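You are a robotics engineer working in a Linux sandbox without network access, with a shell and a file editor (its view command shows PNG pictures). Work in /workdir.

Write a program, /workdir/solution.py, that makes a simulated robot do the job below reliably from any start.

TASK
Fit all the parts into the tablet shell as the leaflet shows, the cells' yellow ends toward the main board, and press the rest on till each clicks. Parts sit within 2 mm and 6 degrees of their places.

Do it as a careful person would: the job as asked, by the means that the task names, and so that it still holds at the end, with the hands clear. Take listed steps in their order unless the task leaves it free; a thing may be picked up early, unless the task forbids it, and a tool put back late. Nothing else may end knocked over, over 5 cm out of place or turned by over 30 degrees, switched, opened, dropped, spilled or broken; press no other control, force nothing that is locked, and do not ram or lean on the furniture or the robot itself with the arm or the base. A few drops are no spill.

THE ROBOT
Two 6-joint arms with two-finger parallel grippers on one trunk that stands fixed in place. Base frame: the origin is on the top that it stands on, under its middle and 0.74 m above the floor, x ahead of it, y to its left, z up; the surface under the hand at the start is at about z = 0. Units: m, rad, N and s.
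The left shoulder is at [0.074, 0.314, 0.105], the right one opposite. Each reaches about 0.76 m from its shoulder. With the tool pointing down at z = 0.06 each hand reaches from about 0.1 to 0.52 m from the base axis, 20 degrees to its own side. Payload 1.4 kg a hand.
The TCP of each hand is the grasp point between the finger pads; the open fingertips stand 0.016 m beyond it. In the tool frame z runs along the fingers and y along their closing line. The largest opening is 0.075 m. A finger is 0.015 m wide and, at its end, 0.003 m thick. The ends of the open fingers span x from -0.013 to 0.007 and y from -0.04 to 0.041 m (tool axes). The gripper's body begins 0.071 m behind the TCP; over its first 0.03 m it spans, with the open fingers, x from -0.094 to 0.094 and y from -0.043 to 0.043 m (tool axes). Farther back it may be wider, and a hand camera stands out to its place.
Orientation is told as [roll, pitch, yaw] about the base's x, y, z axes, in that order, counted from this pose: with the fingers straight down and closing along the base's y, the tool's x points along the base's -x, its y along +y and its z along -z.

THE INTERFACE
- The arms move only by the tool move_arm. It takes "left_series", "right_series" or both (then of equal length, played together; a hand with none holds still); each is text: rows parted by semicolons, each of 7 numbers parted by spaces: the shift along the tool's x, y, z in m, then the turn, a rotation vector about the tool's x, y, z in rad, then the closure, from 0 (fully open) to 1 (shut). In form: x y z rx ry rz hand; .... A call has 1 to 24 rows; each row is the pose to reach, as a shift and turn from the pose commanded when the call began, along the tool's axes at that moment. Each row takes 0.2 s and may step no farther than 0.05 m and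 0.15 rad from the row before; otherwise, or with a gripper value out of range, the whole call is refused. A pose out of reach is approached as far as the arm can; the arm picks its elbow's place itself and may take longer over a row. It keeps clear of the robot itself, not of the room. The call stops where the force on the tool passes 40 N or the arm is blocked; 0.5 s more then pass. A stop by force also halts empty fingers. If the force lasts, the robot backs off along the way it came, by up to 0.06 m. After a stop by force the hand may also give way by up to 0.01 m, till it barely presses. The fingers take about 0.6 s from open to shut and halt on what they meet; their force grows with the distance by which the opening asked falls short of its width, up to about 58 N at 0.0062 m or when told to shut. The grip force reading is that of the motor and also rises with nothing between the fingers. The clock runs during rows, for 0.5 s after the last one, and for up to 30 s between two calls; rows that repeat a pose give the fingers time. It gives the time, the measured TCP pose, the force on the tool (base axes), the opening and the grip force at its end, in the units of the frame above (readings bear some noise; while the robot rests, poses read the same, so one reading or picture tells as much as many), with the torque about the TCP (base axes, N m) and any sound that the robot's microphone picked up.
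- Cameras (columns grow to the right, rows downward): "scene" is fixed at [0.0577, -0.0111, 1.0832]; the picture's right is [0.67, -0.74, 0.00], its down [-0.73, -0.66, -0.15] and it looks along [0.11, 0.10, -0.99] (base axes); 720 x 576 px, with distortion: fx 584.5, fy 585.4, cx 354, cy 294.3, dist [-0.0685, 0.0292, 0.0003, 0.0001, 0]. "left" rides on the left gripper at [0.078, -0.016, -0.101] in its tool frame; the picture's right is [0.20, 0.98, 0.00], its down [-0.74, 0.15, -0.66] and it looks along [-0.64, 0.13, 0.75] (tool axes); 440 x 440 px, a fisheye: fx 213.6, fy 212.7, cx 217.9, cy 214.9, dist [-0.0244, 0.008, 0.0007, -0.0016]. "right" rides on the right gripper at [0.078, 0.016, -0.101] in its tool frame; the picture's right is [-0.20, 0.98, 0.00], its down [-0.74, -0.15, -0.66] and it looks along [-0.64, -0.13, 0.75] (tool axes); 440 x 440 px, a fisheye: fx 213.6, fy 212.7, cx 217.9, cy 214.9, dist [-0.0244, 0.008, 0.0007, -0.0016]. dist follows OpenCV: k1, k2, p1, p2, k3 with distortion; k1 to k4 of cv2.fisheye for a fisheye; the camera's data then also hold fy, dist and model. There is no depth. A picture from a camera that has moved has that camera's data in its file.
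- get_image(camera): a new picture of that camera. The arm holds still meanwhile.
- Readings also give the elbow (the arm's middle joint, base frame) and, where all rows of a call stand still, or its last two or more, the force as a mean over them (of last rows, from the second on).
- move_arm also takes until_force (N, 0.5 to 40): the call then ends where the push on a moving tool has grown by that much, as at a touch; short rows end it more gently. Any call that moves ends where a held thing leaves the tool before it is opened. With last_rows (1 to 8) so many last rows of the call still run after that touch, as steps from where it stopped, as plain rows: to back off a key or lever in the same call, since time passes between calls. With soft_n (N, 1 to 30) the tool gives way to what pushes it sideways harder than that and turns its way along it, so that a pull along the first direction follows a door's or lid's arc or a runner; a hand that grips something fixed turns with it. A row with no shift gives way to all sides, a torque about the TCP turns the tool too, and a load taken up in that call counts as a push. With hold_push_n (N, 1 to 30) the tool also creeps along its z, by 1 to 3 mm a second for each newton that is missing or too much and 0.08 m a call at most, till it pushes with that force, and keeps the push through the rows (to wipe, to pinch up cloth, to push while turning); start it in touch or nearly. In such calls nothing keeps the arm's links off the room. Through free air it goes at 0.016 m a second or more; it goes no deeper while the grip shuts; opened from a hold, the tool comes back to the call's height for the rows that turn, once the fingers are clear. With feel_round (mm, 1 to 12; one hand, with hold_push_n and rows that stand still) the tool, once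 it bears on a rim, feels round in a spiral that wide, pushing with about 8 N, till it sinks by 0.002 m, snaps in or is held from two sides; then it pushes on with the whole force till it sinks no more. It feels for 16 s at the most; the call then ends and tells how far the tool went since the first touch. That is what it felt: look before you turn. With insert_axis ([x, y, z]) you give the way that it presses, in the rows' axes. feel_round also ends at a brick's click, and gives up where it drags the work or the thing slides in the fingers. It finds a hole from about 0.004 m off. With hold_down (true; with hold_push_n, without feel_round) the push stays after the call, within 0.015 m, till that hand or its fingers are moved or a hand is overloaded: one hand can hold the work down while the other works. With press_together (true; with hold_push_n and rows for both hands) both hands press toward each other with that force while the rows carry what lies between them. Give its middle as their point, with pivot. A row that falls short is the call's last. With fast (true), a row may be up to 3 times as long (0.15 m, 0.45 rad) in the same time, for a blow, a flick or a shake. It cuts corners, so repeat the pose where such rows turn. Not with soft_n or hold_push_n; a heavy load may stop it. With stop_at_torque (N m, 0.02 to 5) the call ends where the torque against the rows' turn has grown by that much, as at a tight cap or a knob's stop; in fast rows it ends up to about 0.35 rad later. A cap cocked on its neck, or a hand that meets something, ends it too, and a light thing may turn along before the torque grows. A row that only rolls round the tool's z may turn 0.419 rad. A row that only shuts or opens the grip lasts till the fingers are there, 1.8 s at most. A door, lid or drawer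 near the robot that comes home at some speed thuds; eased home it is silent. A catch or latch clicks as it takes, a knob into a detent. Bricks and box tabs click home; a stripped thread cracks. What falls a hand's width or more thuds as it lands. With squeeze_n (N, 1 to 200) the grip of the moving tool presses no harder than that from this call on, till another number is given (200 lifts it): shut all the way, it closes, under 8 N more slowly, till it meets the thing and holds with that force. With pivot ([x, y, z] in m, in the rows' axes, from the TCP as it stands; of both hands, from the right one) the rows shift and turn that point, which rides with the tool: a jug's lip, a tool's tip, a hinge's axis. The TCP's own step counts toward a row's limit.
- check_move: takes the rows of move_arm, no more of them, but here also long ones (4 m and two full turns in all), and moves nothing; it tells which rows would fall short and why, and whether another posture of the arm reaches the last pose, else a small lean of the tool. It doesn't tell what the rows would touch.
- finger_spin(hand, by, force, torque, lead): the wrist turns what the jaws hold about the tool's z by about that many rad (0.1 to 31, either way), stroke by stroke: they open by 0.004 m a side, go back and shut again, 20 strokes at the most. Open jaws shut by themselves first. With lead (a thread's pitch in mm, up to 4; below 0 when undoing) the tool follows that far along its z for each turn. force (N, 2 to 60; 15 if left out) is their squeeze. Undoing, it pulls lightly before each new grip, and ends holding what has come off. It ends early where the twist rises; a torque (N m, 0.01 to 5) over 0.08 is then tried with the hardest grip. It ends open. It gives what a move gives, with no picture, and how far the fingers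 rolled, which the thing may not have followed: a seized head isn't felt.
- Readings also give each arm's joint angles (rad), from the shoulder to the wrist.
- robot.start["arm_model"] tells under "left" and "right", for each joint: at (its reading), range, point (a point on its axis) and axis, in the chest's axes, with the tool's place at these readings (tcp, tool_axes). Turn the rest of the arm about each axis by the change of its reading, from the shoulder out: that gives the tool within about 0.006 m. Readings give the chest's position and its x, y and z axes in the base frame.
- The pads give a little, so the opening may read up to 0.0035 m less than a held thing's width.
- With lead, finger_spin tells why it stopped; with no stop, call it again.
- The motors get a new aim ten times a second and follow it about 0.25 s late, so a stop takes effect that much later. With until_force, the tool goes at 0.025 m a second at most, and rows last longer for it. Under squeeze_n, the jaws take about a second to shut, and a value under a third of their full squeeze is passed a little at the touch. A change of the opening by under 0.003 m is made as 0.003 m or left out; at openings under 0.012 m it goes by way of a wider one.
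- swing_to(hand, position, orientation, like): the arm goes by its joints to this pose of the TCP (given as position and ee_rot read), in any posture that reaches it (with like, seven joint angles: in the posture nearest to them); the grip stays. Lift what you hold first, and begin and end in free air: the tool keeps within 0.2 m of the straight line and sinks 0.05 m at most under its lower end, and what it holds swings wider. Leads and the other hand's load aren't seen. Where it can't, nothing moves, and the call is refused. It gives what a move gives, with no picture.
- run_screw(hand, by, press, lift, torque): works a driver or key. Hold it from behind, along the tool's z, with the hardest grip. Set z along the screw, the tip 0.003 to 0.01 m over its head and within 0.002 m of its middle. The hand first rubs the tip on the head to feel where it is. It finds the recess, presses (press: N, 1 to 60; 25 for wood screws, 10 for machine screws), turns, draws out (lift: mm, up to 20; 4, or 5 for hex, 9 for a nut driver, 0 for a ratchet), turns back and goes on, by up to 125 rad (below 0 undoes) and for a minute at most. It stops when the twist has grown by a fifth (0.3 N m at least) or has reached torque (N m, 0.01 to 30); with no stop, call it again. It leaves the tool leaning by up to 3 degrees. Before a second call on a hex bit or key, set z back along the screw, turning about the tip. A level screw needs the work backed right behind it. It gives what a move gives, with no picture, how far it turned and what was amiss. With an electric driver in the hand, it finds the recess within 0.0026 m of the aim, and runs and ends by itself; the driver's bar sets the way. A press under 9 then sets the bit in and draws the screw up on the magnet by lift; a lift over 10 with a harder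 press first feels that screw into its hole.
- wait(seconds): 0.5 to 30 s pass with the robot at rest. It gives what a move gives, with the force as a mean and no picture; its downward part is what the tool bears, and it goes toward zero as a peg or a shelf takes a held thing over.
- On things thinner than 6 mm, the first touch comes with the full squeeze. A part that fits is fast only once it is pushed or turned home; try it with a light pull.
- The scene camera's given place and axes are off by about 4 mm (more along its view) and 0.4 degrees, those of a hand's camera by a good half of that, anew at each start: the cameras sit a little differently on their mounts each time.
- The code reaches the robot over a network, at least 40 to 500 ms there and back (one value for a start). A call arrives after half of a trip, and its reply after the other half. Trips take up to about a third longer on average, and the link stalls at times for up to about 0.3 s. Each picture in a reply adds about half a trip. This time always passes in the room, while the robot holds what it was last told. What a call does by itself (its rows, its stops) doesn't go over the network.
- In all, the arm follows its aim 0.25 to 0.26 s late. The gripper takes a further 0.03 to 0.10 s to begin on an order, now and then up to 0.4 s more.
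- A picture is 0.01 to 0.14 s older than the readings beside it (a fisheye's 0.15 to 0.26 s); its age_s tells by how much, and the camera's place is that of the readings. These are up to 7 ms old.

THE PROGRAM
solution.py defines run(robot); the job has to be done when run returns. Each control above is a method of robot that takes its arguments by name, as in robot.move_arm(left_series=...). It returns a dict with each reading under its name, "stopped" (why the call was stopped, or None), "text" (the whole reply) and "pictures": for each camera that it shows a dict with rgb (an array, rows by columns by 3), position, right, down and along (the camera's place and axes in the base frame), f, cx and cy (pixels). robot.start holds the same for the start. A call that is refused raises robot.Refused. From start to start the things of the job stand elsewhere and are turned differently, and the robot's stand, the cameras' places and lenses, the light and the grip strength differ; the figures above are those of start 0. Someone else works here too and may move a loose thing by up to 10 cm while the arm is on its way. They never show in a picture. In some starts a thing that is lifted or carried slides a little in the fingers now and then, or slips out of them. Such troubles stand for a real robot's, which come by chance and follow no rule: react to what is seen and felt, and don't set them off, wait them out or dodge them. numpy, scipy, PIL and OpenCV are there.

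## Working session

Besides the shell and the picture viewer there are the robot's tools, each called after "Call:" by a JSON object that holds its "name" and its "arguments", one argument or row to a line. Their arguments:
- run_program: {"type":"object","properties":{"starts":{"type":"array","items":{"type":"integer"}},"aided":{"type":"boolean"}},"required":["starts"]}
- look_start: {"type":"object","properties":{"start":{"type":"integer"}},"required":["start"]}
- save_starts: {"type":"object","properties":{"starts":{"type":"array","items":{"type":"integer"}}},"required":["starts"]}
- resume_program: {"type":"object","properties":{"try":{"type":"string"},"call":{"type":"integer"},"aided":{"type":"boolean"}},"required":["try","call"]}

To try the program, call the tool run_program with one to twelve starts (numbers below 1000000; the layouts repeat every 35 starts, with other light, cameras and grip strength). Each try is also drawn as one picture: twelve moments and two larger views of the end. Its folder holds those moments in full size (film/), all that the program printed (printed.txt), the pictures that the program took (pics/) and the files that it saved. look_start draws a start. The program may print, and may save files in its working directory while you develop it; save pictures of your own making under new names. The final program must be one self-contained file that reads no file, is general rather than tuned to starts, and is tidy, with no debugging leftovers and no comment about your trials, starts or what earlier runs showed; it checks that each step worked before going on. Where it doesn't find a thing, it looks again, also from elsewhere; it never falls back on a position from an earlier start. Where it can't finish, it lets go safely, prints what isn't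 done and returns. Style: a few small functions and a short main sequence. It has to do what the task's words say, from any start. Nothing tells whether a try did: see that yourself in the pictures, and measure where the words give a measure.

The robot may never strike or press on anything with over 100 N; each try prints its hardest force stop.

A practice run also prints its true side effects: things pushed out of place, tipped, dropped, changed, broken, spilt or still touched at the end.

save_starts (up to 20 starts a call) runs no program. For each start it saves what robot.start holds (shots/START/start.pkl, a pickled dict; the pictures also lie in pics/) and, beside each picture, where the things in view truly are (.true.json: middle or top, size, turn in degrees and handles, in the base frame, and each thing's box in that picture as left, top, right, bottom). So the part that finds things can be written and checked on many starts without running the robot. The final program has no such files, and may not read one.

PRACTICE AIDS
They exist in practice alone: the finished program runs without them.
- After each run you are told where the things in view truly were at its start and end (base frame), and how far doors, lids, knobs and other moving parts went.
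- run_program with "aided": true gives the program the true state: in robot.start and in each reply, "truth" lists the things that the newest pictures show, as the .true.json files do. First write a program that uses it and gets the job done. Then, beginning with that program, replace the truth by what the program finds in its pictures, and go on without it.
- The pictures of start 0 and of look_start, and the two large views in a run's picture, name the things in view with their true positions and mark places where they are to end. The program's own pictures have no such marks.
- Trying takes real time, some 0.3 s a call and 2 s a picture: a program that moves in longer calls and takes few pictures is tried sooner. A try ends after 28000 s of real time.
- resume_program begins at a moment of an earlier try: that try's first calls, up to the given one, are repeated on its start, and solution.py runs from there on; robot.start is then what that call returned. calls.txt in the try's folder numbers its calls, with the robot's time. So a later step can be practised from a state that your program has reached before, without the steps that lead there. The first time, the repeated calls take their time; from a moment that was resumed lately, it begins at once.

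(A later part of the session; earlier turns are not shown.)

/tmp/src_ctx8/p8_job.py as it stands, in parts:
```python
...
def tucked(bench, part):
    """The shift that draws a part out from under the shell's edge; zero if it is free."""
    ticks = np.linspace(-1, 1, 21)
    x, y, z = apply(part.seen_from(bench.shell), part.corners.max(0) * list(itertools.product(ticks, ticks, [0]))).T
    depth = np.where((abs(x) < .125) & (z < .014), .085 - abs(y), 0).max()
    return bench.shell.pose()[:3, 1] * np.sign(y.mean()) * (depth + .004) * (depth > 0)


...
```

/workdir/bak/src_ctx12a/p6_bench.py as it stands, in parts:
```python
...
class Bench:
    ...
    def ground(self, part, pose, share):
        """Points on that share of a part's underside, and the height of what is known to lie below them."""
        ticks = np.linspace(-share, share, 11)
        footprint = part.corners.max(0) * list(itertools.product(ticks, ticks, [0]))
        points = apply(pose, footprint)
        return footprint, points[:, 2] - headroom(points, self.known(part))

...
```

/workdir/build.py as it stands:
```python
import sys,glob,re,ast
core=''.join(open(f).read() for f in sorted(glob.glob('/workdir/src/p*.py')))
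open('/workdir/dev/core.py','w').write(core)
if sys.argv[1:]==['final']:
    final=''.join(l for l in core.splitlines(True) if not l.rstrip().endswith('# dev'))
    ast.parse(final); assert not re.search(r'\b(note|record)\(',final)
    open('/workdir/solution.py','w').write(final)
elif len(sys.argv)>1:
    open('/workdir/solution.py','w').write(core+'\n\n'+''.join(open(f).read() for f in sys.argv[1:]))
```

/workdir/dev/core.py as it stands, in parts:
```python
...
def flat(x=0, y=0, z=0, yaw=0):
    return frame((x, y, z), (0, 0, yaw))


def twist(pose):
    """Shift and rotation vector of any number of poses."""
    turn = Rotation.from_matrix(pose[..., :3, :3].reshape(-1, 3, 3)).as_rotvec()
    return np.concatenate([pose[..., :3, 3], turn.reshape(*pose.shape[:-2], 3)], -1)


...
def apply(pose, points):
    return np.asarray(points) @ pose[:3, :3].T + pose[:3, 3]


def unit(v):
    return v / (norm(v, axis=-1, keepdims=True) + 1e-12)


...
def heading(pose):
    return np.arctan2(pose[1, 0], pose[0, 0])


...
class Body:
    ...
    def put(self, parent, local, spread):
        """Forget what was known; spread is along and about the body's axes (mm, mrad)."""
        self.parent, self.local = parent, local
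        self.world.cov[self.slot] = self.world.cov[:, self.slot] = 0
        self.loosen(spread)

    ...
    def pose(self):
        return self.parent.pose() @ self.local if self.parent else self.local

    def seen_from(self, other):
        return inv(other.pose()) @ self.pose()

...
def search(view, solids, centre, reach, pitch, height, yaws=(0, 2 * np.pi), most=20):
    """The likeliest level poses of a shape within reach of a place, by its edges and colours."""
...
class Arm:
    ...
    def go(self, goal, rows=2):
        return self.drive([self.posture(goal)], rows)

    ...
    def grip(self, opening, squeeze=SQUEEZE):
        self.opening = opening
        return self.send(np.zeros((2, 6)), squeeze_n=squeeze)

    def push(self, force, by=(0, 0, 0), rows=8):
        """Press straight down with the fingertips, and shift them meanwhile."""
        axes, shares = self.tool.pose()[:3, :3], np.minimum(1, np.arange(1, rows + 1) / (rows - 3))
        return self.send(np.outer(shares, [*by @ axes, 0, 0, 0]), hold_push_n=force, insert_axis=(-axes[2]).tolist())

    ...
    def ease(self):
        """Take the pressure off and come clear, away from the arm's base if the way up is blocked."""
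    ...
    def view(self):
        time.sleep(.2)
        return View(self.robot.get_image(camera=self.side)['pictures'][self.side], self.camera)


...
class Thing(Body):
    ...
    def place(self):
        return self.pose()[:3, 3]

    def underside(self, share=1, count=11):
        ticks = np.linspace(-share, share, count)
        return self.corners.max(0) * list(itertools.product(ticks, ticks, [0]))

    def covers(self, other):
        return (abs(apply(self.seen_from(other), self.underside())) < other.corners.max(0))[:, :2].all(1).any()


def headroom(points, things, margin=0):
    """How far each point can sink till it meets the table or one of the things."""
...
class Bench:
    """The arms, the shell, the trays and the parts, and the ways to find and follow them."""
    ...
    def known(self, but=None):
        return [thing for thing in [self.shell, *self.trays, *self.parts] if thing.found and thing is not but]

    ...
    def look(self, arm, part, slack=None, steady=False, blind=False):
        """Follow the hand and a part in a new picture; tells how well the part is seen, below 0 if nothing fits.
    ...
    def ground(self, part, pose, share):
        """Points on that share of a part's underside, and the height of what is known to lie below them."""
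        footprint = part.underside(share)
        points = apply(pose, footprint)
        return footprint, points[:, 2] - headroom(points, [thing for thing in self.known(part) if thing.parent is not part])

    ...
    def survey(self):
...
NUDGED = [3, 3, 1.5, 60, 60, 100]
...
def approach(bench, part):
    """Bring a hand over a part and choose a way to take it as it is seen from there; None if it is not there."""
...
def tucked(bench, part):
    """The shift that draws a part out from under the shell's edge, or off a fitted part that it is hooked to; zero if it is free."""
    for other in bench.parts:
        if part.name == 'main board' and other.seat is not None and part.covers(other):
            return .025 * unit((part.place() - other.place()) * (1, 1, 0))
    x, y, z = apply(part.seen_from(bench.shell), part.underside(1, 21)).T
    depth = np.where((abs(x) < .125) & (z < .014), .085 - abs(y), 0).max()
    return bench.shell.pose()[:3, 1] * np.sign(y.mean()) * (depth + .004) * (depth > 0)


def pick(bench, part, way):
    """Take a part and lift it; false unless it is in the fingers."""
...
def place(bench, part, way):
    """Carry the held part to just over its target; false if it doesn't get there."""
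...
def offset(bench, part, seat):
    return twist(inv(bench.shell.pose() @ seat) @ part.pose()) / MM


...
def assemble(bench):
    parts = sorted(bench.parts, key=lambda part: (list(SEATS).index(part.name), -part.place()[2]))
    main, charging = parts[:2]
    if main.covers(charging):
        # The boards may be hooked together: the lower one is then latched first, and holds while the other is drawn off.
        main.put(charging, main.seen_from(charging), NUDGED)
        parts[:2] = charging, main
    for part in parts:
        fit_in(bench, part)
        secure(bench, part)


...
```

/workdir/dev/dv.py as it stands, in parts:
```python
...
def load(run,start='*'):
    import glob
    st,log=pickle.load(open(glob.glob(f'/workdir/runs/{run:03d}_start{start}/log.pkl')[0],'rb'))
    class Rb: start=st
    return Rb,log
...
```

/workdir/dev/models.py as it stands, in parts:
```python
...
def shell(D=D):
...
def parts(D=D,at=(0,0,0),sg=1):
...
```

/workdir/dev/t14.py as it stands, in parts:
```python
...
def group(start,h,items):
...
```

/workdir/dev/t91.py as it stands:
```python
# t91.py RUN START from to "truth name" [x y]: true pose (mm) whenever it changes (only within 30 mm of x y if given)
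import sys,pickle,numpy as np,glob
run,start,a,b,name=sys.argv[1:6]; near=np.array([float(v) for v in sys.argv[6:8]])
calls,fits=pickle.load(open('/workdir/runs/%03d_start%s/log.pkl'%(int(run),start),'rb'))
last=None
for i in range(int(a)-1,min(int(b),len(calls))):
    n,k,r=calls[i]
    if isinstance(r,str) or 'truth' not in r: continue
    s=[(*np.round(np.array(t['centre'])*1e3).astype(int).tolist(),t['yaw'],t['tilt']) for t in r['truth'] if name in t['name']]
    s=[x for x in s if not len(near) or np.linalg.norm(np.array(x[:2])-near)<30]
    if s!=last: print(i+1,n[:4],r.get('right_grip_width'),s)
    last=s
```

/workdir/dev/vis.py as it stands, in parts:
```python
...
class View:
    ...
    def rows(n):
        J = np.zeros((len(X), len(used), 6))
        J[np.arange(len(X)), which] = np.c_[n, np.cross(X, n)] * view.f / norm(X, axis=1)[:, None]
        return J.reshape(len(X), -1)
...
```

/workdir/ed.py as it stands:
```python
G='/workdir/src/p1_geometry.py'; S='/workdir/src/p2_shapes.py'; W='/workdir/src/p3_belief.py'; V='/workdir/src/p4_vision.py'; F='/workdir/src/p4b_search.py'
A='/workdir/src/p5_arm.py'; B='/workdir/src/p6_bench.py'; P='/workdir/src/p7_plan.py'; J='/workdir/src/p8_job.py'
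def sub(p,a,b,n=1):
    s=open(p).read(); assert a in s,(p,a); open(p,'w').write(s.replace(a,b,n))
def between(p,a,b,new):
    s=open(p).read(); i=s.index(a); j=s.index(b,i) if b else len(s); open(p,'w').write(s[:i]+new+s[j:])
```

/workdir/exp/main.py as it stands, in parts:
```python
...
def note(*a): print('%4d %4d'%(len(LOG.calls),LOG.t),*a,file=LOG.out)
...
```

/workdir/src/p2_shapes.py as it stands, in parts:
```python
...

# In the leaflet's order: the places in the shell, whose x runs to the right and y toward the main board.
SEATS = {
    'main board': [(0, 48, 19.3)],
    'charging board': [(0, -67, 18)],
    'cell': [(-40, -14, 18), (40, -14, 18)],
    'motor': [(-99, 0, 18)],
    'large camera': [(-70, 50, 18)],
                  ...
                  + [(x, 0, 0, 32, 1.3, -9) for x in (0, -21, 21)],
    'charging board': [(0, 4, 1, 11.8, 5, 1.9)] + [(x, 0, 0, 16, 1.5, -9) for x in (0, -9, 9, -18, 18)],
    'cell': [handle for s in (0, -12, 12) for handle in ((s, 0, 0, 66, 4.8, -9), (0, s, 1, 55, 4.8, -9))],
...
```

```bash
cd /workdir && cat > exp/scrape.py <<'E'
def job(robot):
    bench=Bench(robot); bench.survey()
    main,charging=[[p for p in bench.parts if p.name==n][0] for n in ('main board','charging board')]
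    way=approach(bench,main); arm=way.arm
    bench.look(arm,charging,NUDGED)
    rel=charging.seen_from(main); note('rel',twist(rel)*1e3)
    assert pick(bench,main,way)
    charging.put(main,rel,[1,1,1,50,50,30])
    for k in range(2):
        bench.look(arm,main); note('rel',twist(charging.local)*1e3)
    rel=charging.local
    target=flat(.055,-.067,.0216,np.pi)@inv(flat(*rel[:2,3],0,heading(rel)))
    way=way._replace(target=target)
    note('placed',place(bench,main,way)); note('rel',twist(charging.local)*1e3)
    arm.go(bench.shell.pose()@target@inv(main.local))
    arm.grip(0,40)
    arm.push(4); note('down',arm.force,offset(bench,main,target)); arm.view()
    for k in range(5):
        ok=arm.push(4,-bench.shell.pose()[:3,1]*.008,10); note('pull',ok,arm.force,arm.width,offset(bench,main,target)); arm.view()
    arm.ease(); arm.view()
E
python3 build.py exp/main.py exp/scrape.py
```

```text
(no output)
```

Call:
{"name": "run_program", "arguments": {
  "starts": [326,361],
  "aided": true
}}

```text
start 326: the program ran to its end; ended at 113 s after 71 calls; force stops 0; side effects: tb board is still touched; picture: runs/041_start326/film.png
truly, at the start (base frame, m): battery cell middle [0.418, 0.173, 0.002], turned -93.0 degrees; battery cell middle [0.367, 0.075, 0.009], turned 71.0 degrees; main board middle [0.141, -0.447, 0.009], turned 47.0 degrees; short ribbon middle [0.176, -0.482, 0.013], turned -93.0 degrees; short ribbon middle [0.173, -0.526, 0.013], turned -93.0 degrees; speaker box middle [0.23, 0.144, 0.015], turned -101.0 degrees; speaker box middle [0.221, 0.101, 0.015], turned -101.0 degrees; speaker box middle [0.212, 0.058, 0.015], turned -101.0 degrees; speaker box middle [0.203, 0.015, 0.015], turned -101.0 degrees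; large camera middle [0.148, 0.093, 0.015], turned -101.0 degrees; small camera middle [0.138, 0.044, 0.015], turned -101.0 degrees; vibration motor middle [0.158, 0.142, 0.014], turned -101.0 degrees; charging board middle [0.179, -0.416, 0.015], turned 87.0 degrees; long ribbon middle [0.308, -0.538, 0.013], turned -93.0 degrees; long shield can middle [0.244, -0.474, 0.013], turned -93.0 degrees; short shield can middle [0.248, -0.414, 0.013], turned -93.0 degrees
truly, at the end (base frame, m): battery cell middle [0.418, 0.173, 0.002], turned -93.0 degrees; battery cell middle [0.367, 0.075, 0.009], turned 71.0 degrees; main board middle [0.205, -0.297, 0.056], turned 50.0 degrees; short ribbon middle [0.176, -0.482, 0.013], turned -93.0 degrees; short ribbon middle [0.173, -0.526, 0.013], turned -93.0 degrees; speaker box middle [0.23, 0.144, 0.015], turned -101.0 degrees; speaker box middle [0.221, 0.101, 0.015], turned -101.0 degrees; speaker box middle [0.212, 0.058, 0.015], turned -101.0 degrees; speaker box middle [0.203, 0.015, 0.015], turned -101.0 degrees; large camera middle [0.148, 0.093, 0.015], turned -101.0 degrees; small camera middle [0.138, 0.044, 0.015], turned -101.0 degrees; vibration motor middle [0.158, 0.142, 0.014], turned -101.0 degrees; charging board middle [0.24, -0.264, 0.058], turned 92.0 degrees; long ribbon middle [0.308, -0.538, 0.013], turned -93.0 degrees; long shield can middle [0.244, -0.474, 0.013], turned -93.0 degrees; short shield can middle [0.248, -0.414, 0.013], turned -93.0 degrees

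start 361: the program ran to its end; ended at 93 s after 66 calls; force stops 0; side effects: tb board is still touched; picture: runs/041_start361/film.png
truly, at the start (base frame, m): battery cell middle [0.418, 0.173, 0.002], turned -93.0 degrees; battery cell middle [0.367, 0.075, 0.009], turned 71.0 degrees; main board middle [0.141, -0.447, 0.009], turned 47.0 degrees; short ribbon middle [0.176, -0.482, 0.013], turned -93.0 degrees; short ribbon middle [0.173, -0.526, 0.013], turned -93.0 degrees; speaker box middle [0.23, 0.144, 0.015], turned -101.0 degrees; speaker box middle [0.221, 0.101, 0.015], turned -101.0 degrees; speaker box middle [0.212, 0.058, 0.015], turned -101.0 degrees; speaker box middle [0.203, 0.015, 0.015], turned -101.0 degrees; large camera middle [0.148, 0.093, 0.015], turned -101.0 degrees; small camera middle [0.138, 0.044, 0.015], turned -101.0 degrees; vibration motor middle [0.158, 0.142, 0.014], turned -101.0 degrees; charging board middle [0.179, -0.416, 0.015], turned 87.0 degrees; long ribbon middle [0.308, -0.538, 0.013], turned -93.0 degrees; long shield can middle [0.244, -0.474, 0.013], turned -93.0 degrees; short shield can middle [0.248, -0.414, 0.013], turned -93.0 degrees
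truly, at the end (base frame, m): battery cell middle [0.418, 0.173, 0.002], turned -93.0 degrees; battery cell middle [0.367, 0.075, 0.009], turned 71.0 degrees; main board middle [0.212, -0.297, 0.056], turned 50.0 degrees; short ribbon middle [0.176, -0.482, 0.013], turned -93.0 degrees; short ribbon middle [0.173, -0.526, 0.013], turned -93.0 degrees; speaker box middle [0.23, 0.144, 0.015], turned -101.0 degrees; speaker box middle [0.221, 0.101, 0.015], turned -101.0 degrees; speaker box middle [0.212, 0.058, 0.015], turned -101.0 degrees; speaker box middle [0.203, 0.015, 0.015], turned -101.0 degrees; large camera middle [0.148, 0.093, 0.015], turned -101.0 degrees; small camera middle [0.138, 0.044, 0.015], turned -101.0 degrees; vibration motor middle [0.158, 0.142, 0.014], turned -101.0 degrees; charging board middle [0.247, -0.265, 0.057], turned 92.0 degrees; long ribbon middle [0.308, -0.538, 0.013], turned -93.0 degrees; long shield can middle [0.244, -0.474, 0.013], turned -93.0 degrees; short shield can middle [0.248, -0.414, 0.013], turned -93.0 degrees
```

```bash
cd /workdir && for s in 326 361; do echo == $s; grep -v "^            \." runs/041_start$s/log.txt | grep -v " miss " | awk '/plan/{f=1} f' | cut -c1-150 | head -22; python3 dev/t91.py 041 $s 45 75 "charging board" | tail -8; done;  python3 dev/t91.py 041 361 45 75 "main board" | tail -8
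```

```text
== 326
  28   61   plan 2.0 right lean 0.00 (6, 2, np.False_) False [ 0.  48.  19.3]
  33   67 rel [ 48.14  -7.16  -1.41 159.6   64.16 695.13]
  41   80    closed 0.0313 [-0.78 -0.96  0.52 -5.82  5.8  -2.63] plan z -3.2 [-0.5 -0.1  0. ]
  42   80    clasp [-0.4   0.1  -0.63  8.98  1.41  1.01]
  44   83 rel [ 48.23  -7.21  -0.05  62.25  69.16 706.49]
  45   83 rel [ 48.26  -7.25   0.11  40.41  61.42 707.91]
  47   88    in hand [-0.45  0.11 -0.65  3.25  3.76  2.86] release 0.0033 0.80
  53   94 placed True
  53   94 rel [ 48.25  -7.24   0.85   9.53  53.5  715.46]
  56   99 down [-0.2 -0.5  5.3] [ -0.74   0.76  -1.3    7.19 -10.52   7.88]
  58  102 pull True [ 0.2 -0.1  3.1] 0.0309 [ -1.39   0.49  -1.97 -13.35 -28.     6.14]
  60  104    ! move_arm ["right hand out of reach, approached as far as the arm can: row 4 (row 4: the arm would meet the robot's body; short by 0.0 m
  60  104 pull False [1.3 1.3 4.3] 0.0309 [ -1.98   1.07  -2.77 -24.81 -39.89   7.32]
  62  106    ! move_arm ["right hand out of reach, approached as far as the arm can: row 1 (row 1: the arm would meet the robot's body; short by 0.0 m
  62  106 pull False [1.9 1.3 1.7] 0.0309 [ -2.58   1.53  -2.75 -25.97 -40.2    8.45]
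  64  107    ! move_arm ["right hand out of reach, approached as far as the arm can: row 1 (row 1: the arm would meet the robot's body; short by 0.001
  64  107 pull False [0.7 0.2 4.5] 0.0309 [ -2.45   1.34  -2.82 -26.65 -41.21   8.57]
  66  108    ! move_arm ["right hand out of reach, approached as far as the arm can: row 1 (row 1: the arm would meet the robot's body; short by 0.001
  66  108 pull False [1.9 0.6 4. ] 0.0309 [ -2.51   1.42  -2.85 -26.43 -41.02   8.67]
  68  110    ! move_arm ["right hand out of reach, approached as far as the arm can: row 1 (row 1: the arm would meet the robot's body; short by 0.015
  71  112 END cpu 39.441577985
54 move 0.0313 [(247, -264, 24, 91.0, 1)]
55 move 0.0309 [(246, -264, 23, 91.0, 1)]
56 move 0.0309 [(246, -264, 24, 91.0, 2)]
58 move 0.0309 [(246, -264, 24, 91.0, 3)]
60 move 0.0309 [(246, -264, 24, 92.0, 4)]
62 move 0.0309 [(245, -264, 24, 92.0, 4)]
69 move 0.0309 [(240, -265, 58, 92.0, 2)]
70 swin 0.0309 [(240, -264, 58, 92.0, 2)]
== 361
  24   47   plan 2.2 right lean 0.00 (6, 2, np.False_) False [ 0.  48.  19.3]
  29   54 rel [ 48.2   -7.04  -1.12 155.27  63.35 692.78]
  37   66    closed 0.0315 [ 1.04 -0.35 -1.45  1.81 -5.02  3.97] plan z -2.2 [-0.6  0.3  0.2]
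  38   66    clasp [-0.75  0.09  1.71 -2.24  5.26 -1.72]
  40   68 rel [ 47.97  -7.12  -0.47  64.38  69.65 705.76]
  41   68 rel [ 48.02  -7.17  -0.29  46.16  62.04 707.08]
  43   72    in hand [-0.81  0.11  1.55 -2.83  5.68 -1.4 ] release 0.0033 0.77
  47   75 placed True
  47   75 rel [ 48.1   -7.17   0.34  27.38  53.65 715.21]
  50   80 down [-0.7 -0.1  5.3] [-0.35  1.1  -0.99  8.83 -7.85  9.8 ]
  52   83 pull True [1.  1.7 3.9] 0.0312 [ -0.67   1.19  -1.64 -13.16 -27.71   9.82]
  54   85    ! move_arm ["right hand out of reach, approached as far as the arm can: row 4 (row 4: the arm would meet the robot's body; short by 0.0 m
  54   85 pull False [1.5 1.1 4.2] 0.0312 [ -0.99   1.39  -2.37 -24.49 -40.48   8.31]
  56   86    ! move_arm ["right hand out of reach, approached as far as the arm can: row 1 (row 1: the arm would meet the robot's body; short by 0.0 m
  56   86 pull False [0.7 0.3 5. ] 0.0312 [ -1.05   1.39  -2.42 -24.27 -40.23   8.22]
  58   87    ! move_arm ["right hand out of reach, approached as far as the arm can: row 1 (row 1: the arm would meet the robot's body; short by 0.001
  58   87 pull False [1.8 0.4 2.9] 0.0312 [ -2.17   1.83  -2.31 -22.76 -39.34   8.63]
  60   88    ! move_arm ["right hand out of reach, approached as far as the arm can: row 1 (row 1: the arm would meet the robot's body; short by 0.001
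  60   88 pull False [ 1.4 -0.3  5.1] 0.0312 [ -2.19   1.68  -2.52 -23.96 -39.57   8.54]
  62   89    ! move_arm ["right hand out of reach, approached as far as the arm can: row 1 (row 1: the arm would meet the robot's body; short by 0.015
  63   90    ! move_arm ["right hand out of reach, approached as far as the arm can: row 1 (row 1: the arm would meet the robot's body; short by 0.014
  66   92 END cpu 34.997623056
46 move 0.0315 [(248, -265, 28, 91.0, 1)]
48 move 0.0315 [(247, -264, 23, 91.0, 1)]
52 move 0.0312 [(246, -264, 24, 91.0, 3)]
54 move 0.0312 [(246, -264, 24, 91.0, 4)]
58 move 0.0312 [(245, -265, 24, 92.0, 4)]
64 move 0.0312 [(248, -265, 57, 91.0, 2)]
65 swin 0.0312 [(248, -265, 57, 92.0, 2)]
66 get_ None [(247, -265, 57, 92.0, 2)]
46 move 0.0315 [(212, -297, 27, 50.0, 1)]
48 move 0.0315 [(210, -296, 23, 50.0, 1)]
49 move 0.0312 [(211, -296, 23, 50.0, 1)]
52 move 0.0312 [(211, -296, 22, 50.0, 2)]
54 move 0.0312 [(211, -296, 22, 50.0, 3)]
58 move 0.0312 [(210, -297, 22, 50.0, 3)]
60 move 0.0312 [(210, -297, 21, 50.0, 3)]
64 move 0.0312 [(212, -297, 56, 50.0, 2)]
```

```bash
cd /workdir && sed -i 's/flat(.055,-.067/flat(-.055,-.067/; s/\*.008,10)/*.012,10)/' exp/scrape.py && python3 build.py exp/main.py exp/scrape.py
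```

```text
(no output)
```

Call:
{"name": "run_program", "arguments": {
  "starts": [326,361],
  "aided": true
}}

```text
start 326: the program ran to its end; ended at 111 s after 73 calls; force stops 0; side effects: tb board is still touched; picture: runs/042_start326/film.png
truly, at the start (base frame, m): battery cell middle [0.418, 0.173, 0.002], turned -93.0 degrees; battery cell middle [0.367, 0.075, 0.009], turned 71.0 degrees; main board middle [0.141, -0.447, 0.009], turned 47.0 degrees; short ribbon middle [0.176, -0.482, 0.013], turned -93.0 degrees; short ribbon middle [0.173, -0.526, 0.013], turned -93.0 degrees; speaker box middle [0.23, 0.144, 0.015], turned -101.0 degrees; speaker box middle [0.221, 0.101, 0.015], turned -101.0 degrees; speaker box middle [0.212, 0.058, 0.015], turned -101.0 degrees; speaker box middle [0.203, 0.015, 0.015], turned -101.0 degrees; large camera middle [0.148, 0.093, 0.015], turned -101.0 degrees; small camera middle [0.138, 0.044, 0.015], turned -101.0 degrees; vibration motor middle [0.158, 0.142, 0.014], turned -101.0 degrees; charging board middle [0.179, -0.416, 0.015], turned 87.0 degrees; long ribbon middle [0.308, -0.538, 0.013], turned -93.0 degrees; long shield can middle [0.244, -0.474, 0.013], turned -93.0 degrees; short shield can middle [0.248, -0.414, 0.013], turned -93.0 degrees
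truly, at the end (base frame, m): battery cell middle [0.418, 0.173, 0.002], turned -93.0 degrees; battery cell middle [0.367, 0.075, 0.009], turned 71.0 degrees; main board middle [0.195, -0.179, 0.051], turned 68.0 degrees; short ribbon middle [0.176, -0.482, 0.013], turned -93.0 degrees; short ribbon middle [0.173, -0.526, 0.013], turned -93.0 degrees; speaker box middle [0.23, 0.144, 0.015], turned -101.0 degrees; speaker box middle [0.221, 0.101, 0.015], turned -101.0 degrees; speaker box middle [0.212, 0.058, 0.015], turned -101.0 degrees; speaker box middle [0.203, 0.015, 0.015], turned -101.0 degrees; large camera middle [0.148, 0.093, 0.015], turned -101.0 degrees; small camera middle [0.138, 0.044, 0.015], turned -101.0 degrees; vibration motor middle [0.158, 0.142, 0.014], turned -101.0 degrees; charging board middle [0.218, -0.138, 0.06], turned 112.0 degrees; long ribbon middle [0.308, -0.538, 0.013], turned -93.0 degrees; long shield can middle [0.244, -0.474, 0.013], turned -93.0 degrees; short shield can middle [0.248, -0.414, 0.013], turned -93.0 degrees

start 361: the program ran to its end; ended at 88 s after 68 calls; force stops 0; side effects: tb board is still touched; picture: runs/042_start361/film.png
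truly, at the start (base frame, m): battery cell middle [0.418, 0.173, 0.002], turned -93.0 degrees; battery cell middle [0.367, 0.075, 0.009], turned 71.0 degrees; main board middle [0.141, -0.447, 0.009], turned 47.0 degrees; short ribbon middle [0.176, -0.482, 0.013], turned -93.0 degrees; short ribbon middle [0.173, -0.526, 0.013], turned -93.0 degrees; speaker box middle [0.23, 0.144, 0.015], turned -101.0 degrees; speaker box middle [0.221, 0.101, 0.015], turned -101.0 degrees; speaker box middle [0.212, 0.058, 0.015], turned -101.0 degrees; speaker box middle [0.203, 0.015, 0.015], turned -101.0 degrees; large camera middle [0.148, 0.093, 0.015], turned -101.0 degrees; small camera middle [0.138, 0.044, 0.015], turned -101.0 degrees; vibration motor middle [0.158, 0.142, 0.014], turned -101.0 degrees; charging board middle [0.179, -0.416, 0.015], turned 87.0 degrees; long ribbon middle [0.308, -0.538, 0.013], turned -93.0 degrees; long shield can middle [0.244, -0.474, 0.013], turned -93.0 degrees; short shield can middle [0.248, -0.414, 0.013], turned -93.0 degrees
truly, at the end (base frame, m): battery cell middle [0.418, 0.173, 0.002], turned -93.0 degrees; battery cell middle [0.367, 0.075, 0.009], turned 71.0 degrees; main board middle [0.197, -0.18, 0.034], turned 67.0 degrees; short ribbon middle [0.176, -0.482, 0.013], turned -93.0 degrees; short ribbon middle [0.173, -0.526, 0.013], turned -93.0 degrees; speaker box middle [0.23, 0.144, 0.015], turned -101.0 degrees; speaker box middle [0.221, 0.101, 0.015], turned -101.0 degrees; speaker box middle [0.212, 0.058, 0.015], turned -101.0 degrees; speaker box middle [0.203, 0.015, 0.015], turned -101.0 degrees; large camera middle [0.148, 0.093, 0.015], turned -101.0 degrees; small camera middle [0.138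, 0.044, 0.015], turned -101.0 degrees; vibration motor middle [0.158, 0.142, 0.014], turned -101.0 degrees; charging board middle [0.222, -0.14, 0.044], turned 111.0 degrees; long ribbon middle [0.308, -0.538, 0.013], turned -93.0 degrees; long shield can middle [0.244, -0.474, 0.013], turned -93.0 degrees; short shield can middle [0.248, -0.414, 0.013], turned -93.0 degrees
```

```bash
cd /workdir && for s in 326 361; do echo == $s; grep -v "^            \." runs/042_start$s/log.txt | grep -v " miss " | awk '/placed/{f=1} f' | cut -c1-150 | head -12; python3 dev/t91.py 042 $s 45 85 "charging board" | tail -7;  python3 dev/t91.py 042 $s 45 85 "main board" | tail -7; done
```

```text
== 326
  53   87 placed False
  53   87 rel [ 48.16  -7.1    0.78   6.58  52.26 718.34]
  56   93 down [-0.6 -0.5  5.6] [  -1.96   -0.08   -4.38  249.8  -240.8   328.13]
  58   96 pull True [ 0.4 -0.5  5. ] 0.0311 [  -2.76    1.87   -5.5   220.45 -267.12  333.56]
  60   99 pull True [ 2.6 -1.1  4.1] 0.0311 [  -5.35    5.28   -6.22  195.14 -286.86  338.36]
  62  101    ! move_arm ["right hand out of reach, approached as far as the arm can: row 5 (row 5: the arm would meet the robot's body; short by 0.0 m
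  62  101 pull False [ 3.8 -2.1  2.4] 0.0311 [  -8.32    8.58   -6.84  180.99 -298.62  343.27]
  64  103    ! move_arm ["right hand out of reach, approached as far as the arm can: row 1 (row 1: the arm would meet the robot's body; short by 0.002
  64  103 pull False [ 1.2 -1.   3.8] 0.0311 [  -8.41    8.97   -6.79  183.39 -297.89  340.22]
  66  104    ! move_arm ["right hand out of reach, approached as far as the arm can: row 1 (row 1: the arm would meet the robot's body; short by 0.002
  66  104 pull False [ 2.8 -1.5  4.1] 0.0311 [  -8.63    9.36   -6.81  185.52 -296.9   340.59]
  68  106    ! move_arm ["right hand out of reach, approached as far as the arm can: row 1 (row 1: the arm would meet the robot's body; short by 0.015
63 get_ None [(225, -148, 29, 112.0, 18)]
65 get_ None [(225, -147, 29, 112.0, 18)]
66 move 0.0311 [(224, -147, 29, 112.0, 18)]
69 move 0.0311 [(223, -147, 29, 112.0, 18)]
70 move 0.0311 [(223, -147, 29, 112.0, 17)]
71 move 0.0311 [(218, -138, 61, 112.0, 18)]
72 swin 0.0311 [(218, -138, 60, 112.0, 18)]
56 move 0.0311 [(211, -189, 20, 66.0, 21)]
58 move 0.0311 [(209, -189, 19, 67.0, 19)]
60 move 0.0311 [(206, -188, 18, 68.0, 18)]
62 move 0.0311 [(202, -188, 17, 68.0, 17)]
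65 get_ None [(201, -188, 17, 68.0, 17)]
69 move 0.0311 [(200, -187, 17, 68.0, 17)]
71 move 0.0311 [(195, -179, 51, 68.0, 18)]
== 361
  45   66 placed False
  45   66 rel [ 48.06  -7.05   0.65   6.63  60.58 719.98]
  48   71 down [-1.2 -1.9  4.3] [  -1.32   -1.34   -3.41  199.24 -218.26  298.9 ]
  50   74 pull True [ 1.  -0.8  4.5] 0.0312 [  -3.21    2.14   -6.41  179.58 -240.44  301.3 ]
  52   77 pull True [ 1.1 -1.3  3.7] 0.0312 [  -5.57    4.78   -7.43  148.17 -262.95  308.02]
  54   78    ! move_arm ["right hand out of reach, approached as far as the arm can: row 5 (row 5: the arm would meet the robot's body; short by 0.002
  54   78 pull False [1.3 0.  3. ] 0.0312 [  -7.6     6.87   -7.42  133.09 -273.08  311.  ]
  56   80    ! move_arm ["right hand out of reach, approached as far as the arm can: row 1 (row 1: the arm would meet the robot's body; short by 0.002
  56   80 pull False [ 2.5 -0.2  3.6] 0.0312 [  -7.89    7.17   -7.51  134.2  -272.82  310.08]
  58   81    ! move_arm ["right hand out of reach, approached as far as the arm can: row 1 (row 1: the arm would meet the robot's body; short by 0.002
  58   81 pull False [2.1 0.4 3.4] 0.0312 [  -8.24    7.38   -7.59  136.23 -271.    310.65]
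  60   82    ! move_arm ["right hand out of reach, approached as far as the arm can: row 1 (row 1: the arm would meet the robot's body; short by 0.014
55 get_ None [(227, -148, 30, 111.0, 17)]
58 move 0.0312 [(226, -148, 30, 111.0, 17)]
61 move 0.0312 [(226, -148, 29, 111.0, 17)]
62 move 0.0312 [(225, -148, 29, 111.0, 17)]
65 move 0.0312 [(217, -141, 37, 110.0, 17)]
66 move 0.0312 [(222, -140, 44, 110.0, 17)]
67 swin 0.0312 [(222, -140, 44, 111.0, 17)]
54 move 0.0312 [(203, -188, 17, 67.0, 17)]
58 move 0.0312 [(202, -188, 17, 67.0, 17)]
61 move 0.0312 [(201, -188, 17, 67.0, 17)]
63 move 0.0312 [(201, -188, 17, 67.0, 16)]
65 move 0.0312 [(193, -181, 27, 66.0, 17)]
66 move 0.0312 [(198, -180, 34, 66.0, 17)]
67 swin 0.0312 [(197, -180, 34, 67.0, 17)]
```

```bash
cd /workdir && cat > exp/scrape.py <<'E'
def job(robot):
    global free_seats
    bench=Bench(robot); bench.survey()
    main,charging=[[p for p in bench.parts if p.name==n][0] for n in ('main board','charging board')]
    way=approach(bench,main); arm=way.arm
    rel=charging.seen_from(main); note('rel',twist(rel)*1e3)
    rims=[flat(0,.067,.0216),flat(.107,0,.0216,-np.pi/2)]
    free_seats=lambda bench,part:[rim@inv(flat(*rel[:2,3],0,heading(rel))) for rim in rims]
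    way=approach(bench,main); arm=way.arm; target=way.target
    out=(bench.shell.pose()@target@flat(yaw=heading(rel)))[:3,1]
    assert pick(bench,main,way)
    charging.put(main,rel,[1,1,1,50,50,30])
    note('placed',place(bench,main,way)); note('rel',twist(charging.local)*1e3)
    arm.go(bench.shell.pose()@target@inv(main.local))
    arm.grip(0,40)
    arm.push(4); note('down',arm.force,offset(bench,main,target)); arm.view()
    for k in range(5):
        ok=arm.push(4,out*.012,10); note('pull',ok,arm.force,arm.width,offset(bench,main,target)); arm.view()
    arm.ease(); arm.view()
E
python3 build.py exp/main.py exp/scrape.py
```

```text
(no output)
```

Call:
{"name": "run_program", "arguments": {
  "starts": [326,361],
  "aided": true
}}

```text
start 326: the program ran to its end; ended at 131 s after 82 calls; force stops 0; side effects: tb board is still touched; picture: runs/043_start326/film.png
truly, at the start (base frame, m): battery cell middle [0.418, 0.173, 0.002], turned -93.0 degrees; battery cell middle [0.367, 0.075, 0.009], turned 71.0 degrees; main board middle [0.141, -0.447, 0.009], turned 47.0 degrees; short ribbon middle [0.176, -0.482, 0.013], turned -93.0 degrees; short ribbon middle [0.173, -0.526, 0.013], turned -93.0 degrees; speaker box middle [0.23, 0.144, 0.015], turned -101.0 degrees; speaker box middle [0.221, 0.101, 0.015], turned -101.0 degrees; speaker box middle [0.212, 0.058, 0.015], turned -101.0 degrees; speaker box middle [0.203, 0.015, 0.015], turned -101.0 degrees; large camera middle [0.148, 0.093, 0.015], turned -101.0 degrees; small camera middle [0.138, 0.044, 0.015], turned -101.0 degrees; vibration motor middle [0.158, 0.142, 0.014], turned -101.0 degrees; charging board middle [0.179, -0.416, 0.015], turned 87.0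 degrees; long ribbon middle [0.308, -0.538, 0.013], turned -93.0 degrees; long shield can middle [0.244, -0.474, 0.013], turned -93.0 degrees; short shield can middle [0.248, -0.414, 0.013], turned -93.0 degrees
truly, at the end (base frame, m): battery cell middle [0.418, 0.173, 0.002], turned -93.0 degrees; battery cell middle [0.367, 0.075, 0.009], turned 71.0 degrees; main board middle [0.478, -0.174, 0.031], turned -130.0 degrees; short ribbon middle [0.176, -0.482, 0.013], turned -93.0 degrees; short ribbon middle [0.173, -0.526, 0.013], turned -93.0 degrees; speaker box middle [0.23, 0.144, 0.015], turned -101.0 degrees; speaker box middle [0.221, 0.101, 0.015], turned -101.0 degrees; speaker box middle [0.212, 0.058, 0.015], turned -101.0 degrees; speaker box middle [0.203, 0.015, 0.015], turned -101.0 degrees; large camera middle [0.148, 0.093, 0.015], turned -101.0 degrees; small camera middle [0.138, 0.044, 0.015], turned -101.0 degrees; vibration motor middle [0.158, 0.142, 0.014], turned -101.0 degrees; charging board middle [0.442, -0.207, 0.035], turned -87.0 degrees; long ribbon middle [0.308, -0.538, 0.013], turned -93.0 degrees; long shield can middle [0.244, -0.474, 0.013], turned -93.0 degrees; short shield can middle [0.248, -0.414, 0.013], turned -93.0 degrees

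start 361: the program ran to its end; ended at 115 s after 83 calls; force stops 0; side effects: tb board is still touched; picture: runs/043_start361/film.png
truly, at the start (base frame, m): battery cell middle [0.418, 0.173, 0.002], turned -93.0 degrees; battery cell middle [0.367, 0.075, 0.009], turned 71.0 degrees; main board middle [0.141, -0.447, 0.009], turned 47.0 degrees; short ribbon middle [0.176, -0.482, 0.013], turned -93.0 degrees; short ribbon middle [0.173, -0.526, 0.013], turned -93.0 degrees; speaker box middle [0.23, 0.144, 0.015], turned -101.0 degrees; speaker box middle [0.221, 0.101, 0.015], turned -101.0 degrees; speaker box middle [0.212, 0.058, 0.015], turned -101.0 degrees; speaker box middle [0.203, 0.015, 0.015], turned -101.0 degrees; large camera middle [0.148, 0.093, 0.015], turned -101.0 degrees; small camera middle [0.138, 0.044, 0.015], turned -101.0 degrees; vibration motor middle [0.158, 0.142, 0.014], turned -101.0 degrees; charging board middle [0.179, -0.416, 0.015], turned 87.0 degrees; long ribbon middle [0.308, -0.538, 0.013], turned -93.0 degrees; long shield can middle [0.244, -0.474, 0.013], turned -93.0 degrees; short shield can middle [0.248, -0.414, 0.013], turned -93.0 degrees
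truly, at the end (base frame, m): battery cell middle [0.418, 0.173, 0.002], turned -93.0 degrees; battery cell middle [0.367, 0.075, 0.009], turned 71.0 degrees; main board middle [0.475, -0.171, 0.032], turned -129.0 degrees; short ribbon middle [0.176, -0.482, 0.013], turned -93.0 degrees; short ribbon middle [0.173, -0.526, 0.013], turned -93.0 degrees; speaker box middle [0.23, 0.144, 0.015], turned -101.0 degrees; speaker box middle [0.221, 0.101, 0.015], turned -101.0 degrees; speaker box middle [0.212, 0.058, 0.015], turned -101.0 degrees; speaker box middle [0.203, 0.015, 0.015], turned -101.0 degrees; large camera middle [0.148, 0.093, 0.015], turned -101.0 degrees; small camera middle [0.138, 0.044, 0.015], turned -101.0 degrees; vibration motor middle [0.158, 0.142, 0.014], turned -101.0 degrees; charging board middle [0.441, -0.203, 0.036], turned -86.0 degrees; long ribbon middle [0.308, -0.538, 0.013], turned -93.0 degrees; long shield can middle [0.244, -0.474, 0.013], turned -93.0 degrees; short shield can middle [0.248, -0.414, 0.013], turned -93.0 degrees
```

```bash
cd /workdir && for s in 326 361; do echo == $s; grep -v "^            \." runs/043_start$s/log.txt | grep -v " miss " | awk '/rel/{f=1} f' | cut -c1-150 | head -16; python3 dev/t91.py 043 $s 45 85 "charging board" | tail -7;  python3 dev/t91.py 043 $s 45 85 "main board" | tail -7; done
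```

```text
== 326
  32   65 rel [ 48.2   -7.06  -1.18 160.46  62.3  693.17]
  32   65   plan 2.3 right lean 0.00 (6, 2, np.False_) False [-32.49 103.3   21.6 ]
  42   77    closed 0.0315 [ 0.2   0.37 -1.13  3.66 -0.38 -3.66] plan z -2.6 [0.  0.9 1.1]
  43   77    clasp [-0.33  0.05  1.4  -0.09 -1.19  2.61]
  47   89    in hand [-0.3   0.06  1.44  6.86 -2.93  1.8 ] release 0.0033 0.75
  65  106 placed True
  65  106 rel [ 47.72  -6.67   0.33  49.75  31.34 726.51]
  68  111 down [-1.2  0.4  4.4] [-1.01  0.82  0.16  0.27  2.31  1.04]
  70  114 pull True [-4.6 -0.6  5. ] 0.0311 [ -2.08   2.21  -1.73 -16.45 -21.66   4.89]
  72  118 pull True [-3.7  0.1  3.8] 0.0311 [ -8.38  10.54  -3.64 -22.79 -25.77   5.38]
  74  121 pull True [-2.5  0.6  1.9] 0.0311 [-24.    24.43 -12.45  -8.36  -0.56   6.27]
  76  124 pull True [-2.7  0.9  4.7] 0.0311 [-30.18  31.46 -17.78 -11.92  -4.21   5.31]
  78  127 pull True [-3.9 -0.1  3.6] 0.0311 [-33.59  35.24 -17.19 -24.23 -19.73   6.17]
  82  130 END cpu 36.101484602
74 move 0.0311 [(417, -206, 15, -87.0, 5)]
75 get_ None [(417, -207, 15, -87.0, 5)]
76 move 0.0311 [(427, -206, 11, -87.0, 5)]
77 get_ None [(427, -206, 11, -86.0, 5)]
78 move 0.0311 [(432, -206, 12, -86.0, 5)]
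80 move 0.0311 [(442, -207, 36, -87.0, 4)]
81 swin 0.0311 [(442, -207, 35, -87.0, 4)]
73 get_ None [(432, -177, 21, -129.0, 4)]
74 move 0.0311 [(452, -174, 11, -129.0, 5)]
76 move 0.0311 [(462, -173, 7, -129.0, 5)]
78 move 0.0311 [(466, -173, 7, -129.0, 6)]
79 get_ None [(467, -173, 7, -129.0, 6)]
80 move 0.0311 [(478, -174, 32, -130.0, 4)]
81 swin 0.0311 [(478, -174, 31, -130.0, 5)]
== 361
  29   54 rel [ 48.19  -7.14  -1.14 154.08  64.53 692.39]
  29   54   plan 2.4 right lean 0.00 (6, 2, np.False_) False [-32.45 103.33  21.6 ]
  39   63    closed 0.0315 [ 0.03  1.33 -0.77  5.41 -2.73  1.13] plan z -2.5 [ 0.  -0.1 -0.1]
  40   63 found right tray score 0.62 [ 267.87 -465.31    0.52] -92.6262046073223
  40   63    clasp [ 0.21 -0.03  1.98 -7.19 -1.68 -0.62]
  44   75    in hand [ 0.15 -0.02  1.83 -8.6   0.64 -0.5 ] release 0.0033 0.76
  66   93 placed True
  66   93 rel [ 47.53  -6.67  -0.2   29.84  39.35 731.83]
  69   97 down [ 1.1 -0.8  5.2] [-0.61 -1.81 -0.4  -2.62 -3.22  4.35]
  71  100 pull True [-3.6 -0.5  4.8] 0.0312 [ -1.58   0.88  -1.23 -16.27 -25.47   2.  ]
  73  103 pull True [-4.2 -0.5  4.7] 0.0312 [ -6.58   4.82  -2.14 -25.7  -40.21   4.65]
  75  106 pull True [-4.7 -1.   4.2] 0.0312 [-16.89  15.33  -4.27 -22.98 -30.98   6.17]
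  77  109 pull True [-3.1  0.6  2.3] 0.0312 [-32.61  29.15 -14.91  -8.81  -3.04   7.05]
  79  112 pull True [-4.5  0.   3.3] 0.0312 [-37.3   33.61 -17.13 -16.34 -14.36   7.83]
  83  114 END cpu 34.004317534
73 move 0.0312 [(391, -208, 25, -87.0, 4)]
75 move 0.0312 [(405, -207, 24, -87.0, 6)]
77 move 0.0312 [(426, -203, 12, -87.0, 5)]
79 move 0.0312 [(433, -203, 11, -86.0, 5)]
81 move 0.0312 [(441, -203, 37, -87.0, 5)]
82 swin 0.0312 [(441, -203, 37, -86.0, 5)]
83 get_ None [(441, -203, 36, -86.0, 5)]
73 move 0.0312 [(426, -175, 21, -129.0, 4)]
75 move 0.0312 [(440, -174, 19, -129.0, 6)]
77 move 0.0312 [(461, -171, 8, -129.0, 4)]
79 move 0.0312 [(467, -170, 6, -129.0, 5)]
81 move 0.0312 [(475, -170, 33, -129.0, 5)]
82 swin 0.0312 [(476, -170, 33, -129.0, 5)]
83 get_ None [(475, -171, 32, -129.0, 5)]
```

```bash
cd /workdir && python3 - <<'E'
from ed import *
sub(S,"""    'charging board': [(0, 4, 1, 11.8, 5, 1.9)] + [(x, 0, 0, 16, 1.5, -9) for x in (0, -9, 9, -18, 18)],""",
"""    'charging board': [(0, 4, 1, 11.8, 5, 1.9)] + [(x, 0, 0, 16, 1.5, -9) for x in (0, -9, 9)],""")
sub(B,"""
    def covers(self, other):
        return (abs(apply(self.seen_from(other), self.underside())) < other.corners.max(0))[:, :2].all(1).any()
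""","")
sub(B,"headroom(points, [thing for thing in self.known(part) if thing.parent is not part])","headroom(points, self.known(part))")
sub(J,'''    """The shift that draws a part out from under the shell's edge, or off a fitted part that it is hooked to; zero if it is free."""
    for other in bench.parts:
        if part.name == 'main board' and other.seat is not None and part.covers(other):
            return .025 * unit((part.place() - other.place()) * (1, 1, 0))
''','''    """The shift that draws a part out from under the shell's edge; zero if it is free."""
''')
sub(J,"""    parts = sorted(bench.parts, key=lambda part: (list(SEATS).index(part.name), -part.place()[2]))
    main, charging = parts[:2]
    if main.covers(charging):
        # The boards may be hooked together: the lower one is then latched first, and holds while the other is drawn off.
        main.put(charging, main.seen_from(charging), NUDGED)
        parts[:2] = charging, main
    for part in parts:
""","""    for part in sorted(bench.parts, key=lambda part: (list(SEATS).index(part.name), -part.place()[2])):
""")
E
cat > dev/t106.py <<'E'
# force stops with context
import sys,pickle,glob,re,numpy as np
for f in sorted(sum([glob.glob('/workdir/runs/%03d_start*/log.pkl'%int(r)) for r in sys.argv[1:]],[])):
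    if not any('passed its limit' in l for l in open(f.replace('pkl','txt'))): continue
    calls,_=pickle.load(open(f,'rb')); L=[l for l in open(f.replace('pkl','txt')) if not l.startswith('        ')]
    for i,(n,k,r) in enumerate(calls):
        if not isinstance(r,str) and 'passed its limit' in str(r.get('stopped')):
            side='left' if 'left_series' in k else 'right'; rows=np.array([x.split() for x in k.get(side+'_series','0 0 0 0 0 0 0').split(';')],float)
            prev=[l for l in L if l[:4].strip().isdigit() and int(l[:4])<=i]
            print(f[14:26],i+1,re.search(r'row \d+|$',r['stopped']).group(),re.search(r'at (\d+) N',r['stopped']).group(1),'N rows',len(rows),(rows[-1,:3]*1e3).round(1),'w',r[side+'_grip_width'],'ask',round((1-rows[-1,6])*.075,4),{a:b for a,b in k.items() if a in('hold_push_n','squeeze_n')},re.findall('heard: (.*)',r['text']),'|',[l for l in prev if 'PART' in l][-1][14:].strip(),'|',prev[-1][10:60].strip())
E
python3 dev/t106.py 25 26 28 29 30 32 33 34 36 38 39 40 | cut -c1-230
```

```text
025_start193 339 row 8 40 N rows 8 [0. 0. 0.] w 0.0 ask 0.0 {'hold_push_n': 22} ['snap'] | motor 0 | press (0, 0) 13 [ 1.1  0.  13.8] []
034_start308 528 row 7 63 N rows 8 [0. 0. 0.] w 0.0 ask 0.0 {'hold_push_n': 30} ['snap'] | small camera 0 | press (0, 0) 22 [-2.   1.5 17.7] []
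034_start311 238 row 2 40 N rows 8 [0. 0. 0.] w 0.0 ask 0.0 {'hold_push_n': 30} ['snap'] | motor 0 | press (0, 0) 22 [-2.9  0.2 20. ] []
038_start317 480 row 1 40 N rows 2 [0. 0. 0.] w 0.0367 ask 0.0343 {'squeeze_n': 6} [] | speaker 1 | miss [ 0.1  -0.35 -0.55  0.54  1.94  1.14] 0.81
039_start326 515 row 8 63 N rows 8 [0. 0. 0.] w 0.0002 ask 0.0 {'hold_push_n': 30} [] | main board 3 | press (44, 4) 22 [-1.2  0.7 21.4] []
039_start350 346 row 2 40 N rows 2 [-6.3 -0.8 31.7] w 0.01 ask 0.0 {} [] | small camera 0 | in hand [ -0.13   0.76   2.    18.3  -13.94   3
040_start326 104 row 1 40 N rows 2 [0. 0. 0.] w 0.0145 ask 0.0118 {'squeeze_n': 6} [] | charging board 2 | miss [-0.47 -0.37 -0.7   3.6  -0.73 -1.88] 0.51
```

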